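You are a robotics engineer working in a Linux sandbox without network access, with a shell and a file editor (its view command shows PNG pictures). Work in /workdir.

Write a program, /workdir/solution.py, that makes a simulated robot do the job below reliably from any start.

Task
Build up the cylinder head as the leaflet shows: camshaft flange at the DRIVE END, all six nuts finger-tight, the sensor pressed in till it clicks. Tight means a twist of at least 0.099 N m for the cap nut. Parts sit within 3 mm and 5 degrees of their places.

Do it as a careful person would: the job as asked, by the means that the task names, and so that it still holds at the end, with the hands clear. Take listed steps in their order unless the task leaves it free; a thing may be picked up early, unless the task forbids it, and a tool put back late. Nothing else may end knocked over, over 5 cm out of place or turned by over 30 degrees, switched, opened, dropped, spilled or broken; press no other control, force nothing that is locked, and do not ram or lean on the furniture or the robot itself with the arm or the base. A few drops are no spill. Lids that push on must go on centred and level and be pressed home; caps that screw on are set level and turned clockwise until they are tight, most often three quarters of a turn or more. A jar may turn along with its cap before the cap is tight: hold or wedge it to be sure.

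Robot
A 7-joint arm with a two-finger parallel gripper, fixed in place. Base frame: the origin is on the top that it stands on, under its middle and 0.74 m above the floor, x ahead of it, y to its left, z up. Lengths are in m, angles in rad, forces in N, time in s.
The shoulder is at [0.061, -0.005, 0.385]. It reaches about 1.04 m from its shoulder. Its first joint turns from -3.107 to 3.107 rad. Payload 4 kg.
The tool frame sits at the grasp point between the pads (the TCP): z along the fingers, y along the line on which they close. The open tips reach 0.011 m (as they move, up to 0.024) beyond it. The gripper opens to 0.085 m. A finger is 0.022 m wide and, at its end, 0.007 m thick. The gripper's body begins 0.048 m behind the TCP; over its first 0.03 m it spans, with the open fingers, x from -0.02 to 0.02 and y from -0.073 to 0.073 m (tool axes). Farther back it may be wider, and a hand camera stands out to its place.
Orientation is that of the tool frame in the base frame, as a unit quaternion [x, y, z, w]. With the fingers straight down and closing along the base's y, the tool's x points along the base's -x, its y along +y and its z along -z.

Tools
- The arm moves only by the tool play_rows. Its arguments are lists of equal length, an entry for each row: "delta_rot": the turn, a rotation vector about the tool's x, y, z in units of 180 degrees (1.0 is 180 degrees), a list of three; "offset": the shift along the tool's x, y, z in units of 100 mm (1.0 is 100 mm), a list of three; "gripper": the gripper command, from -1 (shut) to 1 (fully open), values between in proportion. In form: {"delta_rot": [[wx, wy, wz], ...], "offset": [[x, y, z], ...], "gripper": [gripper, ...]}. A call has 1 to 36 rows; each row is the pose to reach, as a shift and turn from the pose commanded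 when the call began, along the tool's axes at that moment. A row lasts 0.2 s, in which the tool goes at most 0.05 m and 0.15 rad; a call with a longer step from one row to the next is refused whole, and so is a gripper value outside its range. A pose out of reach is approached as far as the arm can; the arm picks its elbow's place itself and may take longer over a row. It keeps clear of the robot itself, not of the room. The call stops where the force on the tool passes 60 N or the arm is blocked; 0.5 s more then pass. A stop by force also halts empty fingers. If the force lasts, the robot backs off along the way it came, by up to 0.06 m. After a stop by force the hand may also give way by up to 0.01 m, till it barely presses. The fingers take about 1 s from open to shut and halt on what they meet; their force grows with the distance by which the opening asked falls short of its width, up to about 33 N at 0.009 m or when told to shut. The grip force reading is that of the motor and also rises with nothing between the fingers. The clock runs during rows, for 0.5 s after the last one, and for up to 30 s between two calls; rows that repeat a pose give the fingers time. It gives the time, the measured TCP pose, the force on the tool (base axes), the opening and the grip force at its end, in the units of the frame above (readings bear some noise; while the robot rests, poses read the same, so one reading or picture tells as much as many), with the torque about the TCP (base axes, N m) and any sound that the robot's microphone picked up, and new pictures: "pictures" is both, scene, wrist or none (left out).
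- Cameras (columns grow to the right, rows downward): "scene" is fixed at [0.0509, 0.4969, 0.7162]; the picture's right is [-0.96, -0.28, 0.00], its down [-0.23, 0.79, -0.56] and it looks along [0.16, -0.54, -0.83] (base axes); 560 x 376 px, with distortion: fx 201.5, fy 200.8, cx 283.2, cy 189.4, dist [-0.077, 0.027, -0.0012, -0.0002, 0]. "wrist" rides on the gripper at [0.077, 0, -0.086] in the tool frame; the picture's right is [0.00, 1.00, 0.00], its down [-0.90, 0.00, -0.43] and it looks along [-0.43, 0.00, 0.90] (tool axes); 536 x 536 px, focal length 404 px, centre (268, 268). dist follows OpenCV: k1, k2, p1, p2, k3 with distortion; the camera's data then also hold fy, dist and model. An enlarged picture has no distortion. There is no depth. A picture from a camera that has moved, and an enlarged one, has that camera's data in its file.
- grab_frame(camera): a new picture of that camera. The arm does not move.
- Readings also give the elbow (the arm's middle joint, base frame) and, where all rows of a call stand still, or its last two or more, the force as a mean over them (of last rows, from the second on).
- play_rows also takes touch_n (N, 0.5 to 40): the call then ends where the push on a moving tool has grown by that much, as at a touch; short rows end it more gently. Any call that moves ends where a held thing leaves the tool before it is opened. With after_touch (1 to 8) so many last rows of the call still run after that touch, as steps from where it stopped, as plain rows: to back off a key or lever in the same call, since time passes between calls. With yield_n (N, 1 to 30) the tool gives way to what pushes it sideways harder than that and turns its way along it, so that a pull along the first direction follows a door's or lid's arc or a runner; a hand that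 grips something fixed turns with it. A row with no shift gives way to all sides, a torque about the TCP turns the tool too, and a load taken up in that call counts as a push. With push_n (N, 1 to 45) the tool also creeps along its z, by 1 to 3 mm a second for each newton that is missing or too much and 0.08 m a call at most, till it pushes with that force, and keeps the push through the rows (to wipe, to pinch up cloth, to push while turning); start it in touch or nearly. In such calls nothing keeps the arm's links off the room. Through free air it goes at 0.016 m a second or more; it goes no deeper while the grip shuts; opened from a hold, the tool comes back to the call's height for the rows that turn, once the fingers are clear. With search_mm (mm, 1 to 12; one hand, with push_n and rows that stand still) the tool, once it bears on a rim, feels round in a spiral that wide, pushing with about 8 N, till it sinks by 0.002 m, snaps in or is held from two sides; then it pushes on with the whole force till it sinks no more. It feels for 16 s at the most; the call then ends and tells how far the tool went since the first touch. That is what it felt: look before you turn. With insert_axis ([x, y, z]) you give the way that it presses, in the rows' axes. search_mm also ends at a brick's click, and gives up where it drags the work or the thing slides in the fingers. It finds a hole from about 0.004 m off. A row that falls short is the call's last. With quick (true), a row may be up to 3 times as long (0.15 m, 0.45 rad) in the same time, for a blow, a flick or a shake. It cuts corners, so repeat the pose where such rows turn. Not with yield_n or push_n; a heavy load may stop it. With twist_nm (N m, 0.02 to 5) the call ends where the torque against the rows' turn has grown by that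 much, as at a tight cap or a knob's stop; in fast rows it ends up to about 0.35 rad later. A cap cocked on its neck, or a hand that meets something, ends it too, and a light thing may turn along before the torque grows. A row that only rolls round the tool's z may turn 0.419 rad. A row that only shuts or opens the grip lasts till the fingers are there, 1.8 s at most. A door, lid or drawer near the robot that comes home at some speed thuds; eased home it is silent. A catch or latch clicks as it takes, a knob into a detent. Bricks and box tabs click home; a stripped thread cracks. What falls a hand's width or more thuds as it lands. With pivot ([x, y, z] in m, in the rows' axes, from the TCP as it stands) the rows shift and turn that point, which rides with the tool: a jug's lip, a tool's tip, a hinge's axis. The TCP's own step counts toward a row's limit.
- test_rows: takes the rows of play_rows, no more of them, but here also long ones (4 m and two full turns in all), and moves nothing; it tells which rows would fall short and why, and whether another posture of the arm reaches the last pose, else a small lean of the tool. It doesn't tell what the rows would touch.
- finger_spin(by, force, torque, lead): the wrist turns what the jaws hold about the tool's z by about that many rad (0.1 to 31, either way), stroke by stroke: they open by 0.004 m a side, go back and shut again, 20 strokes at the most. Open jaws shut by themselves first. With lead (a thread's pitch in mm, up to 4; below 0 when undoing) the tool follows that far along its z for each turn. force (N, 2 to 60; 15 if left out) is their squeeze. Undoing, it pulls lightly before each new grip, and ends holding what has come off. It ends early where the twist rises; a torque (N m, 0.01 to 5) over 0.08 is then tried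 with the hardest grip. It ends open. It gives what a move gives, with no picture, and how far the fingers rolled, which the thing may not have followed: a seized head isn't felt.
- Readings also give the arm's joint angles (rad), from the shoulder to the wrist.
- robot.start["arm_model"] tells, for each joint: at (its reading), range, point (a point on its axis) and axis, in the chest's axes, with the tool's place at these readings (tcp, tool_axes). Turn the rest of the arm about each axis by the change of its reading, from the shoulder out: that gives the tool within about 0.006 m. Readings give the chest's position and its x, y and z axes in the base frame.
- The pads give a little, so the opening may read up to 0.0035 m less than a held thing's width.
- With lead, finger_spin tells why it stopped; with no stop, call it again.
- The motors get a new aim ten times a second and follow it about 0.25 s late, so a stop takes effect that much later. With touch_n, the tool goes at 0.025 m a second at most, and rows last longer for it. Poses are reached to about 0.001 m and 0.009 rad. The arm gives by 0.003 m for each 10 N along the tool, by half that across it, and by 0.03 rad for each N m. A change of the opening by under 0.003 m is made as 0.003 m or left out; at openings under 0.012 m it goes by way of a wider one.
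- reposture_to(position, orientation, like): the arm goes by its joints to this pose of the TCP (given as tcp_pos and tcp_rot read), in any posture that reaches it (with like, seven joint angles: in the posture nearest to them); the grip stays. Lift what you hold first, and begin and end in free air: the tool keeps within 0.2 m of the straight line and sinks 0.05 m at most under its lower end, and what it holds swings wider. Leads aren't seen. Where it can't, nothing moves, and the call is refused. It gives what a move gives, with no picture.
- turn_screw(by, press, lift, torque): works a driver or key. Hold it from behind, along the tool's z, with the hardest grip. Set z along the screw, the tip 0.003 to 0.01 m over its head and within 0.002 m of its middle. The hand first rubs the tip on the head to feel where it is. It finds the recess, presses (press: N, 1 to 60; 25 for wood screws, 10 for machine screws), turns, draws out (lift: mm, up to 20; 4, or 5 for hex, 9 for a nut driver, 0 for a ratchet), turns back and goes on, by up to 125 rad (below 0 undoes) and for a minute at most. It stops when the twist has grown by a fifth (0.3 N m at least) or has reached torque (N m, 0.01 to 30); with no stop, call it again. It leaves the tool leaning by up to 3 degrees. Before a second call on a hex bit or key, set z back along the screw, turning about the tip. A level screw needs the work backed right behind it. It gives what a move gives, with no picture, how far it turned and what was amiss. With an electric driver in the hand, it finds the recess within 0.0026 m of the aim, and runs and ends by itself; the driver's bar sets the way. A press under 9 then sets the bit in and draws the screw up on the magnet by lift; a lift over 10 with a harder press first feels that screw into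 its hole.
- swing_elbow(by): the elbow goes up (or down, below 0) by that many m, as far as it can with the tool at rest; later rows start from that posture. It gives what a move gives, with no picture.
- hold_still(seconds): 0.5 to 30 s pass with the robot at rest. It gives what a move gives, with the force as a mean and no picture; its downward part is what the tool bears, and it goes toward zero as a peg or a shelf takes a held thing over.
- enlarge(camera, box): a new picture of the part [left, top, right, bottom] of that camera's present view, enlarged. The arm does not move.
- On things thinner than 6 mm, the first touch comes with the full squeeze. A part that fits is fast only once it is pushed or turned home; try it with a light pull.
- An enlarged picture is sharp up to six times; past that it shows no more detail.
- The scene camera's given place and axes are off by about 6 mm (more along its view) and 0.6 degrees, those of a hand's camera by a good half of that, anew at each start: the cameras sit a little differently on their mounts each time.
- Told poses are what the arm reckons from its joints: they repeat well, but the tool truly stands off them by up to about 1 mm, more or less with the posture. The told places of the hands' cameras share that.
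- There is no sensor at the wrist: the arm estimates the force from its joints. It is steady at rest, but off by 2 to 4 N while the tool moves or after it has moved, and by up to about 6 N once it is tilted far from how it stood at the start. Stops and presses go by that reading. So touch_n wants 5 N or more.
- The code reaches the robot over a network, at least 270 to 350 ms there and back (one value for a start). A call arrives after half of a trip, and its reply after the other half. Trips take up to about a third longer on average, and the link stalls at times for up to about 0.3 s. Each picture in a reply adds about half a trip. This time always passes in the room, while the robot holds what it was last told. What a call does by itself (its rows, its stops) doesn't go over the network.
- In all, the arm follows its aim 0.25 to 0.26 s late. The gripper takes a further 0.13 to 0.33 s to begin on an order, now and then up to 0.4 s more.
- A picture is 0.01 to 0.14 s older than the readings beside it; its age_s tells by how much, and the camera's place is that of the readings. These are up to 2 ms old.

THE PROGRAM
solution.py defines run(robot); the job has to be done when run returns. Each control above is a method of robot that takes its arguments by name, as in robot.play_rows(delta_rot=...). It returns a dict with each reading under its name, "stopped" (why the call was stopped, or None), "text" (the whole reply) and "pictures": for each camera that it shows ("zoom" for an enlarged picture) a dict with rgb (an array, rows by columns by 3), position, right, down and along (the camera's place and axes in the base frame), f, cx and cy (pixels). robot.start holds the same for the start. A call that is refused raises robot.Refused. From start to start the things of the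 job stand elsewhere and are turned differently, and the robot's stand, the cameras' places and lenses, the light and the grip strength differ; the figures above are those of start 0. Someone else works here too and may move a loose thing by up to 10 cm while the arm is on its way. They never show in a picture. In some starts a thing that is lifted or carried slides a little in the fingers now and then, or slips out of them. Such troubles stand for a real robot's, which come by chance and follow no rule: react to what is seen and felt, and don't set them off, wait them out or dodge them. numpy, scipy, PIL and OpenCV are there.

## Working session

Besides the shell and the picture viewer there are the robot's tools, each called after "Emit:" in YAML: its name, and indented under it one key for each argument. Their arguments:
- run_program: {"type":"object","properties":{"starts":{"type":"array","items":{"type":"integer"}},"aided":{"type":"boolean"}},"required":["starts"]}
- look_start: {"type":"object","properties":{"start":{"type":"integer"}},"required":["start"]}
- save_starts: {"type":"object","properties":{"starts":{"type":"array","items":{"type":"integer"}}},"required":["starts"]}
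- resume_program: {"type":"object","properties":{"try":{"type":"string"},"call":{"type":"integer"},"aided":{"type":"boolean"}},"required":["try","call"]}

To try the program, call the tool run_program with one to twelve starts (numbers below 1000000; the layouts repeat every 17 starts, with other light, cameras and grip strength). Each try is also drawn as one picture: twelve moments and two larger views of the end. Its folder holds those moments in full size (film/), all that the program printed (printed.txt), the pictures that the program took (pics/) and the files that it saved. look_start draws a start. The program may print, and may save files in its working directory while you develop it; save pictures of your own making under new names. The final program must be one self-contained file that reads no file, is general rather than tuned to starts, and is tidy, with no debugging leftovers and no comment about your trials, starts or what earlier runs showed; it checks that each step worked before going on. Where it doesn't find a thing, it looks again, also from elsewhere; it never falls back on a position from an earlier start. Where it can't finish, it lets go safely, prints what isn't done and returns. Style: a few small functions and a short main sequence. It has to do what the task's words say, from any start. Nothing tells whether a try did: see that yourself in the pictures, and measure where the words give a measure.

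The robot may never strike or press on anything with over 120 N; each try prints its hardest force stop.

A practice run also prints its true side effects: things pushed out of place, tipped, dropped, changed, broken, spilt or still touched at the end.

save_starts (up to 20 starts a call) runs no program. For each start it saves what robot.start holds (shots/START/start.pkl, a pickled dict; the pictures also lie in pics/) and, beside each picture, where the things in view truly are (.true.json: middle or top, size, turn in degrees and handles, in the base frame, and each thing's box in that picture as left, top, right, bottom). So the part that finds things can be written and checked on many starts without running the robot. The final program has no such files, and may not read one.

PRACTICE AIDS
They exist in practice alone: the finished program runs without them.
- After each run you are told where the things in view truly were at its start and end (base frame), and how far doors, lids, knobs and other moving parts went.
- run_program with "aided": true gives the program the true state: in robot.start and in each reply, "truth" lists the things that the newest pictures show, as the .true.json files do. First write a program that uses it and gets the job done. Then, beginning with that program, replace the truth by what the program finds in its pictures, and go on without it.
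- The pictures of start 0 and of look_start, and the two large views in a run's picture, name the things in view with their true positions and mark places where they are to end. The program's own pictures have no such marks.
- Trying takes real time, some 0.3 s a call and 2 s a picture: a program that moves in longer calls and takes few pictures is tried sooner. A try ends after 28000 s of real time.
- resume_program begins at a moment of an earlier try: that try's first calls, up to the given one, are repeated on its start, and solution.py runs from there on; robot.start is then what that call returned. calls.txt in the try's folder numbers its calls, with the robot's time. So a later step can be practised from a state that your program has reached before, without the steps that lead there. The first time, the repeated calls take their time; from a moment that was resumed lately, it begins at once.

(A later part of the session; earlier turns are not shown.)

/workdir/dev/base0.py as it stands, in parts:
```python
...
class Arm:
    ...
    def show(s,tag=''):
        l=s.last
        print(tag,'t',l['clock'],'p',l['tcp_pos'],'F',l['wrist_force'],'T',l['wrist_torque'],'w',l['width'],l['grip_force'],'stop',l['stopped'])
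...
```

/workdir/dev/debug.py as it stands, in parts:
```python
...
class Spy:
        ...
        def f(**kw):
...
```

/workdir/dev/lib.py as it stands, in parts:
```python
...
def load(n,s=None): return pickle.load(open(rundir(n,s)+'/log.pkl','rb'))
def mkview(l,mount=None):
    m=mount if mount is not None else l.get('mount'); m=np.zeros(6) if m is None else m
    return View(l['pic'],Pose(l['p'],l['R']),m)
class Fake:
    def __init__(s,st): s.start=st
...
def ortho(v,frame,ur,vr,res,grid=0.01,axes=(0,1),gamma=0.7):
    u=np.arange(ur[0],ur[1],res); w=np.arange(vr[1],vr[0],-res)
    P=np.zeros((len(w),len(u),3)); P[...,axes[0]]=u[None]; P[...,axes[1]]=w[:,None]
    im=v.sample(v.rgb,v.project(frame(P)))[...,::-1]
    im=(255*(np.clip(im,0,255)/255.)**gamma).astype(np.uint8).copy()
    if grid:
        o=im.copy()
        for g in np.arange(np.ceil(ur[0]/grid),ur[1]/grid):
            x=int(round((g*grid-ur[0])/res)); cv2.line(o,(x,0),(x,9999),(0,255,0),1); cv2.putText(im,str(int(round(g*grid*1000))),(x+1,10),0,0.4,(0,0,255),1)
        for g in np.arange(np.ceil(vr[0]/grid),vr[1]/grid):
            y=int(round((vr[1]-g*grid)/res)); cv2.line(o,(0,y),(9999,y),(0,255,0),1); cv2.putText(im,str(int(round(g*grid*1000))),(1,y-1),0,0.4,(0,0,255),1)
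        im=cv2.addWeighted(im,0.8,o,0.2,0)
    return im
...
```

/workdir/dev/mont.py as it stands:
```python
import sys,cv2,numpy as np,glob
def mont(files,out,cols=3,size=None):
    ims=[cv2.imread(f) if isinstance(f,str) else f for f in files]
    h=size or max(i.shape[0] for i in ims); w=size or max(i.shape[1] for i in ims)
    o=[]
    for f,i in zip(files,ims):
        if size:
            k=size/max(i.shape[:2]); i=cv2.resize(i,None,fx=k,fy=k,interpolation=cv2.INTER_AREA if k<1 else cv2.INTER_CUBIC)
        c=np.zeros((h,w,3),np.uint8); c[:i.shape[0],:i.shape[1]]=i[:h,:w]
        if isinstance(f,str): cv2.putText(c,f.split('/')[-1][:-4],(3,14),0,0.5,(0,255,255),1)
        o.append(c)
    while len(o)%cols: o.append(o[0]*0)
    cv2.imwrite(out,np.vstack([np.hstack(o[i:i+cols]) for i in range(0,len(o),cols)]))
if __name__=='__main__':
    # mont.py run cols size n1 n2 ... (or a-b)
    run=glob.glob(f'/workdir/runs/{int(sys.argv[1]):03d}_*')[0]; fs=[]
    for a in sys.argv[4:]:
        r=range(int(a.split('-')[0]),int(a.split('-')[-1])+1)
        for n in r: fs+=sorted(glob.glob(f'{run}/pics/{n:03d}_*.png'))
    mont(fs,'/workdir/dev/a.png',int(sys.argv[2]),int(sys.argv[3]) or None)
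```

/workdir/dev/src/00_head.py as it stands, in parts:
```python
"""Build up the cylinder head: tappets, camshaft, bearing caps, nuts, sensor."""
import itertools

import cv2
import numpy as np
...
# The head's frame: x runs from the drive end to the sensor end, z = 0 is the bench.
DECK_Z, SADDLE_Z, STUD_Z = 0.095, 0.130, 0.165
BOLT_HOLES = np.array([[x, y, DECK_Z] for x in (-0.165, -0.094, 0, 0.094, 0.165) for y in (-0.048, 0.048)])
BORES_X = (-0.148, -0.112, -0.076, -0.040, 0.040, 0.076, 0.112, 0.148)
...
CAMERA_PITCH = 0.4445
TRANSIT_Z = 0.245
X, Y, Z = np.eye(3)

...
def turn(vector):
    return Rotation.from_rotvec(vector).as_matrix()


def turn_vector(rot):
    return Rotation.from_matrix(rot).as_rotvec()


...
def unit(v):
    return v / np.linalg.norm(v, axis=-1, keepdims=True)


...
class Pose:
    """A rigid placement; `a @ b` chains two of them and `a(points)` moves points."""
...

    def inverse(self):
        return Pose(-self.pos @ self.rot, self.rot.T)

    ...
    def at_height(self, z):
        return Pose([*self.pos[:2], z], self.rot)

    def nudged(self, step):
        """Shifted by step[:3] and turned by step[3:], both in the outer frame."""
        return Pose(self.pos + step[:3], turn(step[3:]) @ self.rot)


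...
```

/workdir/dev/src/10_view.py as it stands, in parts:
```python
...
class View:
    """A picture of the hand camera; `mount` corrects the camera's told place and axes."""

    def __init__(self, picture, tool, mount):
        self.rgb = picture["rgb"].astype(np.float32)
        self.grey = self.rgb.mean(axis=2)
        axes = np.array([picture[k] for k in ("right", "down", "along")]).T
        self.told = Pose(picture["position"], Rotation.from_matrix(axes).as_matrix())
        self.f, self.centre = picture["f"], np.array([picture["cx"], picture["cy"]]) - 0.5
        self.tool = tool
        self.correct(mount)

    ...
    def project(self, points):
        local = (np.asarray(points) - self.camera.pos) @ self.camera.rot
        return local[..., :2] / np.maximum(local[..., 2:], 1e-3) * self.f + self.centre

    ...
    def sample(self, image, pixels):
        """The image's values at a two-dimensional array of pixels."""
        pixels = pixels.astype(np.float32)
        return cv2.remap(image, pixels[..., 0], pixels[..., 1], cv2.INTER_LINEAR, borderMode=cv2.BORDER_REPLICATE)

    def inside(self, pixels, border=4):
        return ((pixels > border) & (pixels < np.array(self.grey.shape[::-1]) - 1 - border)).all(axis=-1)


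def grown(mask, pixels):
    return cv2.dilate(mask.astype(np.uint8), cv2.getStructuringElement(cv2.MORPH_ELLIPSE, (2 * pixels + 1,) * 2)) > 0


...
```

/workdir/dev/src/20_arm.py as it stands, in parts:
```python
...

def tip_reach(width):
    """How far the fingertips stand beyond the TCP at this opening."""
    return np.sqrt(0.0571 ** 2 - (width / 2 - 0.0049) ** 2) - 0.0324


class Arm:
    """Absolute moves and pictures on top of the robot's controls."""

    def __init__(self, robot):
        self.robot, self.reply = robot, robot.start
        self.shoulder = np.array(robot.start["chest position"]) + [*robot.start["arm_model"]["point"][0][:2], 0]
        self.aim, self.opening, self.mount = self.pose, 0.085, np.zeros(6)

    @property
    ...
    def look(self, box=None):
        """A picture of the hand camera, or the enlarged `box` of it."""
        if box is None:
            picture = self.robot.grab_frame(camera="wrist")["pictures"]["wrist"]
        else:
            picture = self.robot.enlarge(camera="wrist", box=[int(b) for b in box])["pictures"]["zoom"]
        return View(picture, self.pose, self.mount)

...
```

View /workdir/dev/a.png

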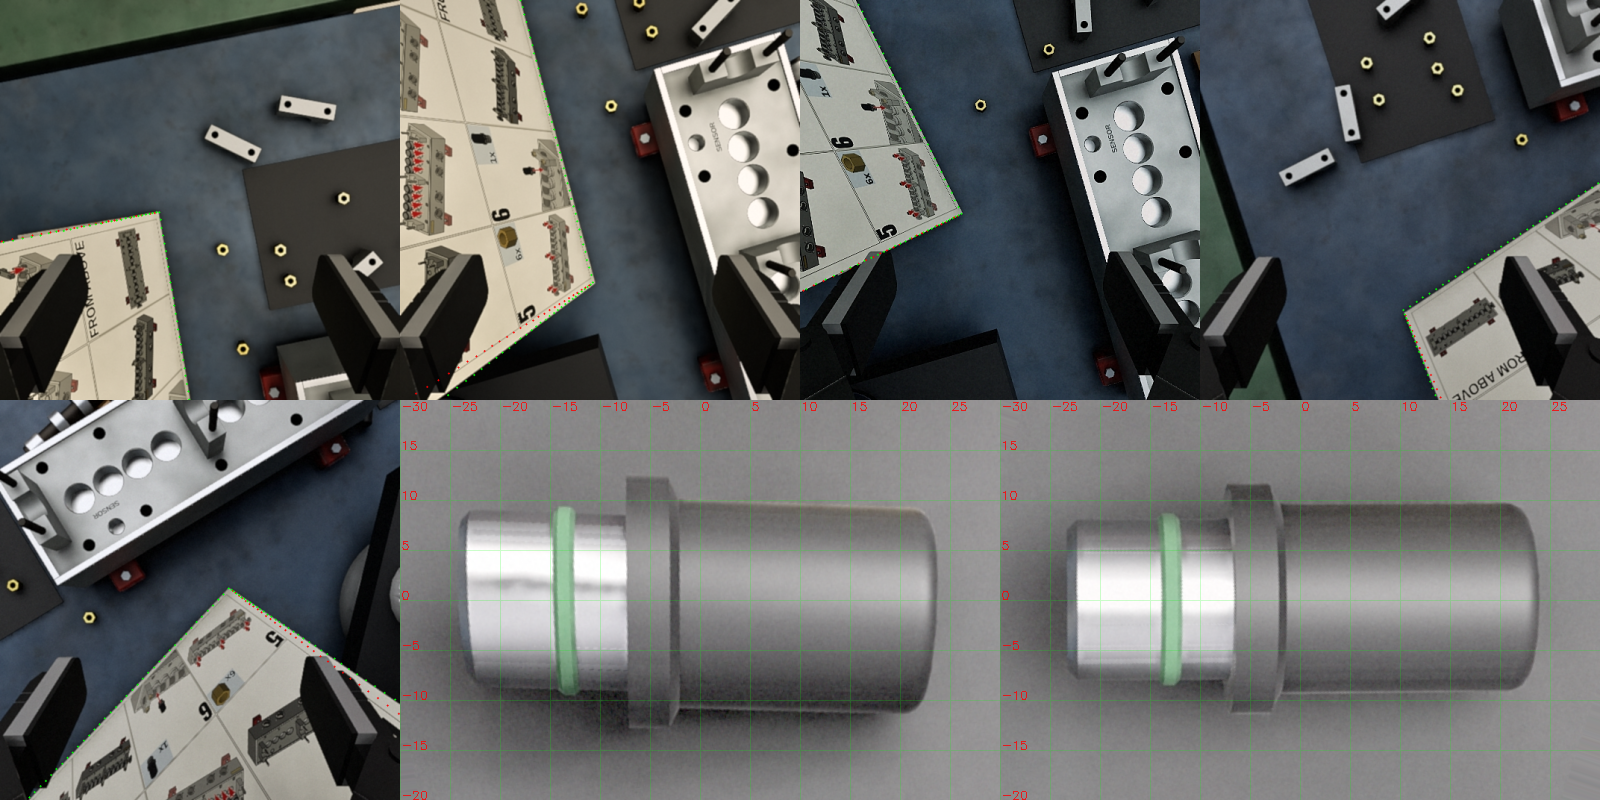

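```bash
cd /workdir
python3 - <<'E'
import re
s=open('/workdir/dev/src/00_head.py').read()
s=s.replace('''    def inverse(self):''','''    def carry(self, items):
        """Move boxes or edges, which are arrays of one point and three vectors each."""
        moved = items @ self.rot.T
        moved[:, 0] += self.pos
        return moved

    def inverse(self):''')
s=s.replace("return v / np.linalg.norm(v, axis=-1, keepdims=True)","return v / np.maximum(np.linalg.norm(v, axis=-1, keepdims=True), 1e-12)")
s=s.replace("TRANSIT_Z = 0.245\n","").replace("DECK_Z, SADDLE_Z, STUD_Z = 0.095, 0.130, 0.165","DECK_Z, SADDLE_Z, STUD_Z = 0.095, 0.131, 0.165")
s=s.replace("import itertools\n","import itertools\nfrom dataclasses import dataclass\n")
s=s.rstrip('\n')+'''


def spun(angle):
    return Pose(rot=turn(Z * angle))


def boxes(*ranges):
    """Boxes (middle and three half edges) from their x, y and z ranges in mm."""
    ranges = np.array(ranges, float).reshape(-1, 3, 2) / 1000
    return np.concatenate([ranges.mean(axis=2)[:, None], np.ptp(ranges, axis=2)[:, None] / 2 * np.eye(3)], axis=1)


def box_gaps(a, b):
    """The gap between the boxes of each pair; below zero where they overlap."""
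    sides_a, sides_b = unit(a[:, 1:]), unit(b[:, 1:])
    across = np.cross(sides_a[:, :, None], sides_b[:, None]).reshape(-1, 9, 3)
    axes = np.concatenate([sides_a, sides_b, unit(across + 1e-9)], axis=1)
    spans = np.abs(axes @ np.concatenate([a[:, :1] - b[:, :1], a[:, 1:], b[:, 1:]], axis=1).transpose(0, 2, 1))
    return (spans[..., 0] - spans[..., 1:].sum(axis=2)).max(axis=1)


def clearances(poses, moving, obstacles, far=0.03):
    """For each pose of the moving boxes, the gap to each obstacle, up to `far`."""
    placed = np.array([pose.carry(moving) for pose in poses])
    extents = np.abs(placed[:, :, None, 1:]).sum(axis=3) + np.abs(obstacles[:, 1:]).sum(axis=1)
    i, j, k = np.nonzero((np.abs(placed[:, :, None, 0] - obstacles[:, 0]) < extents + far).all(axis=3))
    gaps = np.full((len(poses), len(obstacles)), far)
    np.minimum.at(gaps, (i, k), box_gaps(placed[i, j], obstacles[k]))
    return gaps


def hidden(eye, points, obstacles):
    """Which of the points are behind or inside an obstacle, as seen from `eye`."""
    blocked = np.zeros(len(points), bool)
    for box in obstacles:
        to_cube = np.linalg.inv(box[1:])
        start, way = (eye - box[0]) @ to_cube, (points - eye) @ to_cube + 1e-12
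        low, high = (-1 - start) / way, (1 - start) / way
        enters, leaves = np.minimum(low, high).max(axis=1), np.maximum(low, high).min(axis=1)
        blocked |= (enters < np.minimum(leaves, 0.995)) & (leaves > 0)
    return blocked


'''
open('/workdir/dev/src/00_head.py','w').write(s)
E
cat > dev/src/05_shapes.py <<'E'
# ---------------------------------------------------------------- shapes (in mm)

def polygon(sides):
    angles = (np.arange(sides) + 0.5) * 2 * np.pi / sides
    return np.c_[np.cos(angles), np.sin(angles)]


def line(start, way, facings, spacing=0.003):
    """Samples of an edge: point, direction, and two normals that must both face the camera for it to show."""
    count = int(np.ceil(np.linalg.norm(way) / spacing))
    return [[start + way * (i + 0.5) / count, unit(way), a, b] for i in range(count) for a, b in facings]


def lathe(profile, corners=polygon(24), spacing=0.003):
    """The edges of a solid whose cross-section `corners` is scaled by the (radius, z) profile."""
    grid = np.array([[[r * x, r * y, z] for x, y in corners] for r, z in profile]) / 1000
    around, up = np.roll(grid, -1, axis=1) - grid, np.diff(grid, axis=0)
    faces = unit(np.cross(around[:-1] + around[1:], up))
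    edges = []
    for j, i in np.ndindex(faces.shape[:2]):
        face, beside, below = faces[j, i], faces[j, i - 1], faces[j - 1, i]
        if j > 0:
            hollow = below @ up[j, i] > 1e-6
            edges += line(grid[j, i], around[j, i], [(below, face)] if hollow else [(face, face), (-face, below)], spacing)
        if abs(face[2]) < 0.5:
            edges += line(grid[j, i], up[j, i], [(face, face if len(corners) < 8 else -beside), (-face, beside)], spacing)
    return np.array(edges)


def block(half_x, half_y, low, high, spacing=0.003):
    return lathe([(0, low), (1, low), (1, high), (0, high)], np.sign(polygon(4)) * [half_x, half_y], spacing)


def ring(radius, at, rot=np.eye(3)):
    """A circle on a flat face."""
    return Pose(np.array(at) / 1000, rot).carry(lathe([(radius + 1, 0), (radius, 0), (0, 0)]))


def cap_edges():
    edges = [block(10, 36, -11, 11)]
    edges += [ring(4.6, (0, y, 11 * side), turn(Y * np.arccos(side))) for y in (-26, 26) for side in (1, -1)]
    edges += [ring(13.6, (10 * side, 0, -11), turn(Y * side * np.pi / 2)) for side in (1, -1)]
    edges += [line(np.array([-0.01, y, -0.011]), X * 0.02, [(-Z, -Z)]) for y in (-0.0136, 0.0136)]
    edges = np.concatenate(edges)
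    return edges[(edges[:, 0, 2] > -0.0111) & (np.hypot(edges[:, 0, 1], edges[:, 0, 2] + 0.011) > 0.0133)]


def camshaft_edges():
    bands = [(1000 * x - 7, 1000 * x + 7, 16) for x in BORES_X]
    bands += [(-10.3, 10.3, 13), (177.7, 198.3, 13), (-204, -199.5, 17), (-176.5, -172, 17), (-229.5, -219.5, 20.5)]
    profile = [(0, -229.5)] + [point for a, b, r in sorted(bands) for point in ((10.5, a), (r, a), (r, b), (10.5, b))]
    edges = lathe(profile, polygon(16), 0.007)
    radii = np.hypot(edges[:, 0, 0], edges[:, 0, 1])
    keep = np.where(np.abs(edges[:, 1, 2]) > 0.5, np.abs(radii - 0.016) > 0.0005, radii > 0.011)
    return Pose(rot=turn(Y * np.pi / 2)).carry(edges[keep])


def hand_boxes(width):
    """The hand's bulk in the tool frame at this opening."""
    half, tip = 500 * width, 1000 * tip_reach(width)
    fingers = [((-11, 11), (side * half, side * (half + thick)), (tip - back, tip - front))
               for side in (1, -1) for thick, front, back in ((7.5, 0, 8), (14, 8, 42))]
    links = [((-deep, deep), (side * half, side * (half + 32)), (-48, tip - front))
             for side in (1, -1) for deep, front in ((14, 42), (20, 50))]
    return boxes(*fingers, *links, ((-20, 20), (38, 75), (-100, -35)), ((-20, 20), (-75, -38), (-100, -35)),
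                 ((-20, 20), (-38, 38), (-75, -48)), ((-38, 38), (-38, 38), (-170, -75)),
                 ((-55, -33), (-18, 18), (-115, -72)), ((-47, 47), (-47, 47), (-350, -170)),
                 ((0, 85), (-45, 45), (-170, -125)), ((38, 96), (-22, 22), (-125, -76)))


def tip_reach(width):
    """How far the fingertips stand beyond the TCP at this opening."""
    return np.sqrt(0.0571 ** 2 - (width / 2 - 0.0049) ** 2) - 0.0324


@dataclass(eq=False)
class Kind:
    """A kind of thing. Its frame has z up when it stands as it should."""
    name: str
    count: int
    edges: np.ndarray
    solid: np.ndarray
    heights: tuple      # of its origin above what it rests on: standing, on its side, upside down
    symmetry: int       # how many turns about z look the same


TAPPET = Kind("tappet", 8, lathe([(0, -13), (14.5, -13), (15.5, -12), (15.5, -3), (14.7, -2.2), (14.7, 0.2), (15.5, 1),
                                  (15.5, 12), (14.5, 13), (12, 13), (0, 13)]),
              boxes(((-15.5, 15.5), (-9, 9), (-13, 13)), ((-9, 9), (-15.5, 15.5), (-13, 13))), (0.013, 0.0155, 0.013), 24)
CAP = Kind("bearing cap", 3, cap_edges(), boxes(((-10, 10), (-36, 36), (-11, 11))), (0.011, 0.010, 0.011), 2)
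NUT = Kind("nut", 6, np.concatenate([lathe([(0, -6), (7.5, -6), (7.5, 6), (0, 6)], polygon(6), 0.002),
                                     ring(4.3, (0, 0, 6)), ring(4.3, (0, 0, -6), turn(Y * np.pi))]),
           boxes(((-6.5, 6.5), (-7, 7), (-6, 6))), (0.006, 0.0065), 6)
SENSOR = Kind("sensor", 1, lathe([(0, -23), (7, -23), (8, -22), (8, -14.1), (8.5, -14), (8.5, -12.4), (8, -12.3), (8, -7),
                                  (11.5, -7), (11.5, -3), (9.5, -3), (9.5, 21.5), (8, 23), (0, 23)]),
              boxes(((-9.5, 9.5), (-9.5, 9.5), (-23, 23))), (0.023, 0.011), 24)
CAMSHAFT = Kind("camshaft", 1, camshaft_edges(),
                boxes(((-219, 204), (-10.5, 10.5), (-10.5, 10.5)), ((-230, -219), (-20.5, 20.5), (-20.5, 20.5)),
                      *[(x, (-24.5, 24.5), (-24.5, 24.5)) for x in ((-155, -33), (33, 155))],
                      *[(x, (-17, 17), (-17, 17)) for x in ((-204, -199), (-177, -172))]), (0.028,), 1)
REST = Kind("camshaft rest", 1, np.concatenate([block(200, 8, 0, 8, 0.02)] + [
    Pose([x, y, 0]).carry(block(8, 4.5, 0, 38)) for x in (-0.094, 0.094) for y in (-0.0235, 0.0235)]),
            boxes(((-200, 200), (-8, 8), (0, 8)), *[((x - 8, x + 8), (-28, 28), (0, 38)) for x in (-94, 94)]), (0.0,), 2)
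STAND = Kind("sensor stand", 1, np.concatenate([lathe([(0, -9), (18, -9), (18, 9), (0, 9)]), ring(8.5, (0, 0, 9))]),
             boxes(((-18, 18), (-10, 10), (-9, 9)), ((-10, 10), (-18, 18), (-9, 9))), (0.009,), 24)

HEAD_SOLID = boxes(((-214, 214), (-68.5, 68.5), (0, 95)),
                   *[((-214, 214), (61 * s, 68.5 * s), (95, 101)) for s in (1, -1)],
                   *[((207 * s, 214 * s), (-68, 68), (95, 101)) for s in (1, -1)],
                   *[((x - 20, x + 20), (-93, 93), (0, 15)) for x in (-165, 165)],
                   *[((x - 10, x + 10), (-36, 36), (95, 131)) for x in (-188, 0, 188)],
                   *[((x - 4, x + 4), (y - 4, y + 4), (131, 165)) for x in (-188, 0, 188) for y in (-26, 26)])
ROBOT_SOLID = boxes(((-120, 120), (-140, 220), (0, 100)), ((0, 120), (-60, 60), (100, 450)),
                    ((-85, -35), (145, 195), (100, 900)))
LEAFLET_SOLID = Pose(rot=turn(-X * 0.475)).carry(boxes(((-225, 225), (0, 100), (0, 300))))
BENCH_SOLID = boxes(((-2000, 2000), (-2000, 2000), (-100, 0)))


@dataclass(eq=False)
class Thing:
    kind: Kind
    pose: Pose
    score: float = 0.0

    @property
    def solid(self):
        return self.pose.carry(self.kind.solid)

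    @property
    def quarter_turns(self):
        """How far it is from standing upright: 0, 1 (on its side) or 2 (upside down)."""
        return round(np.arccos(np.clip(self.pose.rot[2, 2], -1, 1)) / (np.pi / 2))


E
python3 - <<'E'
s=open('/workdir/dev/src/20_arm.py').read()
i=s.index('def tip_reach'); j=s.index('class Arm')
s=s[:i]+s[j:]
s=s.replace("return View(picture, self.pose, self.mount)","return View(picture, self.pose, self.width, self.mount)")
open('/workdir/dev/src/20_arm.py','w').write(s)
s=open('/workdir/dev/src/10_view.py').read()
s=s.replace('''    def __init__(self, picture, tool, mount):
        self.rgb = picture["rgb"].astype(np.float32)
        self.grey = self.rgb.mean(axis=2)
''','''    def __init__(self, picture, tool, width, mount):
        self.rgb = picture["rgb"]
        self.grey = self.rgb.mean(axis=2, dtype=np.float32)
        self.field = edge_field(self.rgb)
        self.fingers = tool.carry(hand_boxes(width)[:-1])
''').replace("        self.tool = tool\n","")
s=s.replace('''def grown(''','''def edge_field(rgb):
    """For each pixel a vector that is near 1 long on an edge and points along twice the angle of its normal."""
    image = cv2.GaussianBlur(rgb.astype(np.float32), (0, 0), 0.7)
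    gx, gy = cv2.Sobel(image, -1, 1, 0) / 8, cv2.Sobel(image, -1, 0, 1) / 8
    field = np.dstack([(gx * gx - gy * gy).mean(axis=2), (2 * gx * gy).mean(axis=2)])
    return field / (cv2.dilate(np.hypot(field[..., 0], field[..., 1]), np.ones((3, 3))) + 6)[..., None]


def doubled(normals):
    return np.c_[normals[:, 0] ** 2 - normals[:, 1] ** 2, 2 * normals[:, 0] * normals[:, 1]]


def grown(''')
open('/workdir/dev/src/10_view.py','w').write(s)
s=open('/workdir/dev/lib.py').read()
s=s.replace("Pose(l['p'],l['R']),m)","Pose(l['p'],l['R']),l['width'],m)").replace("im=v.sample(v.rgb,","im=v.sample(v.rgb.astype(np.float32),")
s+='''
KINDS={'bucket tappet':TAPPET,'bearing cap':CAP,'cap nut':NUT,'camshaft sensor':SENSOR,'camshaft':CAMSHAFT,'camshaft rest':REST,'sensor stand':STAND}
def true_thing(t):
    k=KINDS[t['name']]; p=Pose(t['centre'],turn(Z*np.radians(t['yaw'])))
    if k is CAMSHAFT: p=p@Pose([0.0125,0,0])
    if k is REST: p=p.at_height(0)
    if k is SENSOR and t['tilt']>45: p=p@Pose(rot=turn(Y*np.radians(95)))
    return Thing(k,p)
def overlay(v,things,box=None,scale=1,obst=None):
    im=(255*(v.rgb[...,::-1]/255.)**0.7).astype(np.uint8); im=cv2.resize(im,None,fx=scale,fy=scale,interpolation=cv2.INTER_CUBIC)
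    for t in things:
        e=visible_edges(v,t.pose.carry(t.kind.edges),np.zeros((0,4,3)) if obst is None else obst)
        for p in v.project(e[:,0]): cv2.circle(im,tuple(np.round(((p+0.5)*scale-0.5)*8).astype(int).tolist()),10,(0,0,255),-1,cv2.LINE_AA,3)
    return im
'''
open('/workdir/dev/lib.py','w').write(s)
E
cat > dev/src/15_find.py <<'E'
# ---------------------------------------------------------------- finding things

def facing(edges, eye):
    return edges[(np.einsum("nij,nj->ni", edges[:, 2:], eye - edges[:, 0]) > 0).all(axis=1)]


def visible_edges(view, edges, obstacles):
    edges = facing(edges, view.camera.pos)
    edges = edges[view.inside(view.project(edges[:, 0]))]
    return edges[~hidden(view.camera.pos, edges[:, 0], np.concatenate([view.fingers, obstacles]))]


def nearest_edges(view, edges, reach):
    """Look across each edge for its image: the strength and offset (pixels) found, and pixels per metre of motion."""
    points = edges[:, 0]
    pixels = view.project(points)
    normals = unit(view.project(points + 1e-4 * edges[:, 1]) - pixels)[:, ::-1] * [1, -1]
    slopes = np.stack([((view.project(points + 1e-4 * axis) - pixels) * normals).sum(axis=1) for axis in (X, Y, Z)], 1) / 1e-4
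    window = max(reach * np.median(np.linalg.norm(slopes, axis=1)), 0.8)
    offsets = np.linspace(-2 * window, 2 * window, 2 * int(max(2 * window, 8)) + 1)
    field = view.sample(view.field, pixels[:, None] + offsets[:, None] * normals[:, None])
    strengths = np.einsum("nkc,nc->nk", field, doubled(normals)) * np.exp(-0.5 * (offsets / window) ** 2)
    weights = np.exp(12 * (strengths - strengths.max(axis=1, keepdims=True)))
    return strengths.max(axis=1).clip(0), weights @ offsets / weights.sum(axis=1), slopes, window


def fit(thing, views, obstacles, doubt, frame=np.eye(3), start=np.zeros(6), reaches=(1.5, 1, 0.7, 0.5, 0.35, 0.25, 0.25)):
    """Move a thing till its edges lie on those in the pictures. `doubt` is how unsure its pose is, in `frame`."""
    to_base = np.kron(np.eye(2), frame) * doubt
    step, strengths = start / doubt, np.zeros(0)
    for reach in reaches:
        pose = thing.pose.nudged(to_base @ step)
        seen = [(view, visible_edges(view, pose.carry(thing.kind.edges), obstacles)) for view in views]
        normal, pull, strengths = np.eye(6), -step, np.zeros(0)
        for view, edges in seen:
            if len(edges) > 10:
                strength, offset, slopes, window = nearest_edges(view, edges, reach / 1000)
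                rows = np.c_[slopes, np.cross(edges[:, 0] - pose.pos, slopes)] @ to_base
                weighted = rows.T * strength ** 2 / (window ** 2 + offset ** 2)
                normal, pull, strengths = normal + weighted @ rows, pull + weighted @ offset, np.r_[strengths, strength]
        step = step + np.linalg.solve(normal, pull)
    return Thing(thing.kind, thing.pose.nudged(to_base @ step), strengths.sum() / (len(strengths) + 10))


E
cat > dev/t.py <<'E'
exec(open('/workdir/dev/lib.py').read())
import time
N=np.zeros((0,4,3)); D=np.array([.002,.002,.002,.05,.05,.1])
print([len(k.edges) for k in KINDS.values()])
def T(name,c,yaw,tilt=0): return true_thing(dict(name=name,centre=c,yaw=yaw,tilt=tilt))
cases=[(14,1,T('bucket tappet',[0.505,-0.169,0.016],0)),(14,7,T('bucket tappet',[0.389,-0.349,0.013],0)),(18,0,T('bearing cap',[0.505,0.463,0.014],-74)),(18,4,T('bearing cap',[0.279,0.572,0.014],-102)),
(18,12,T('cap nut',[0.295,0.638,0.006],-93)),(21,2,T('camshaft sensor',[0.32,-0.082,0.014],-3,95)),(21,6,T('camshaft sensor',[0.449,-0.27,0.023],0)),(15,2,T('camshaft',[0.487,0.122,0.034],86)),
(21,21,Thing(TAPPET,Pose([0.446,-0.266,0.0155],turn(Z*np.radians(145))@turn(Y*np.pi/2))))]
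ims=[]
for n,i,t in cases:
    v=mkview(load(n)[i]); t0=time.time(); f=fit(t,[v],N,D,reaches=(2,2,1.5,1.5,1,0.7,0.5,0.35,0.25,0.25))
    print(t.kind.name,(f.pose.pos-t.pose.pos)*1000,np.degrees(turn_vector(f.pose.rot@t.pose.rot.T)),round(f.score,2),round(time.time()-t0,3))
    ims.append(overlay(v,[f]))
mont(ims,'dev/a.png',3,None)
E
python3 dev/t.py
```

```text
[1200, 582, 264, 1392, 2688, 880, 528]
tappet [0.4103 0.5496 1.3261] [ 0.1334  0.3418 -0.4889] 0.62 0.016
tappet [0.2879 0.3206 1.3088] [ 0.1622  0.4129 -0.0414] 0.61 0.016
bearing cap [-0.0003 -1.2423 -1.589 ] [-0.7205 -0.2763  0.2981] 0.7 0.011
bearing cap [-1.2526  1.0054 -0.9851] [ 0.1471  0.2855 -0.151 ] 0.79 0.011
nut [-0.2542  0.2717  1.1518] [-0.1944 -0.0871  0.426 ] 0.68 0.01
sensor [-0.6976 -0.584  -0.3812] [-0.4553  0.5598  0.0788] 0.42 0.015
sensor [-0.1387 -0.669  -0.2345] [-0.0992  0.234   1.7094] 0.46 0.015
camshaft [-0.3558  0.284   0.8408] [ 0.2187 -0.0819  0.0578] 0.36 0.019
tappet [-0.621   0.0204  0.8095] [ 0.3199 -0.4004 -2.7061] 0.56 0.017
```

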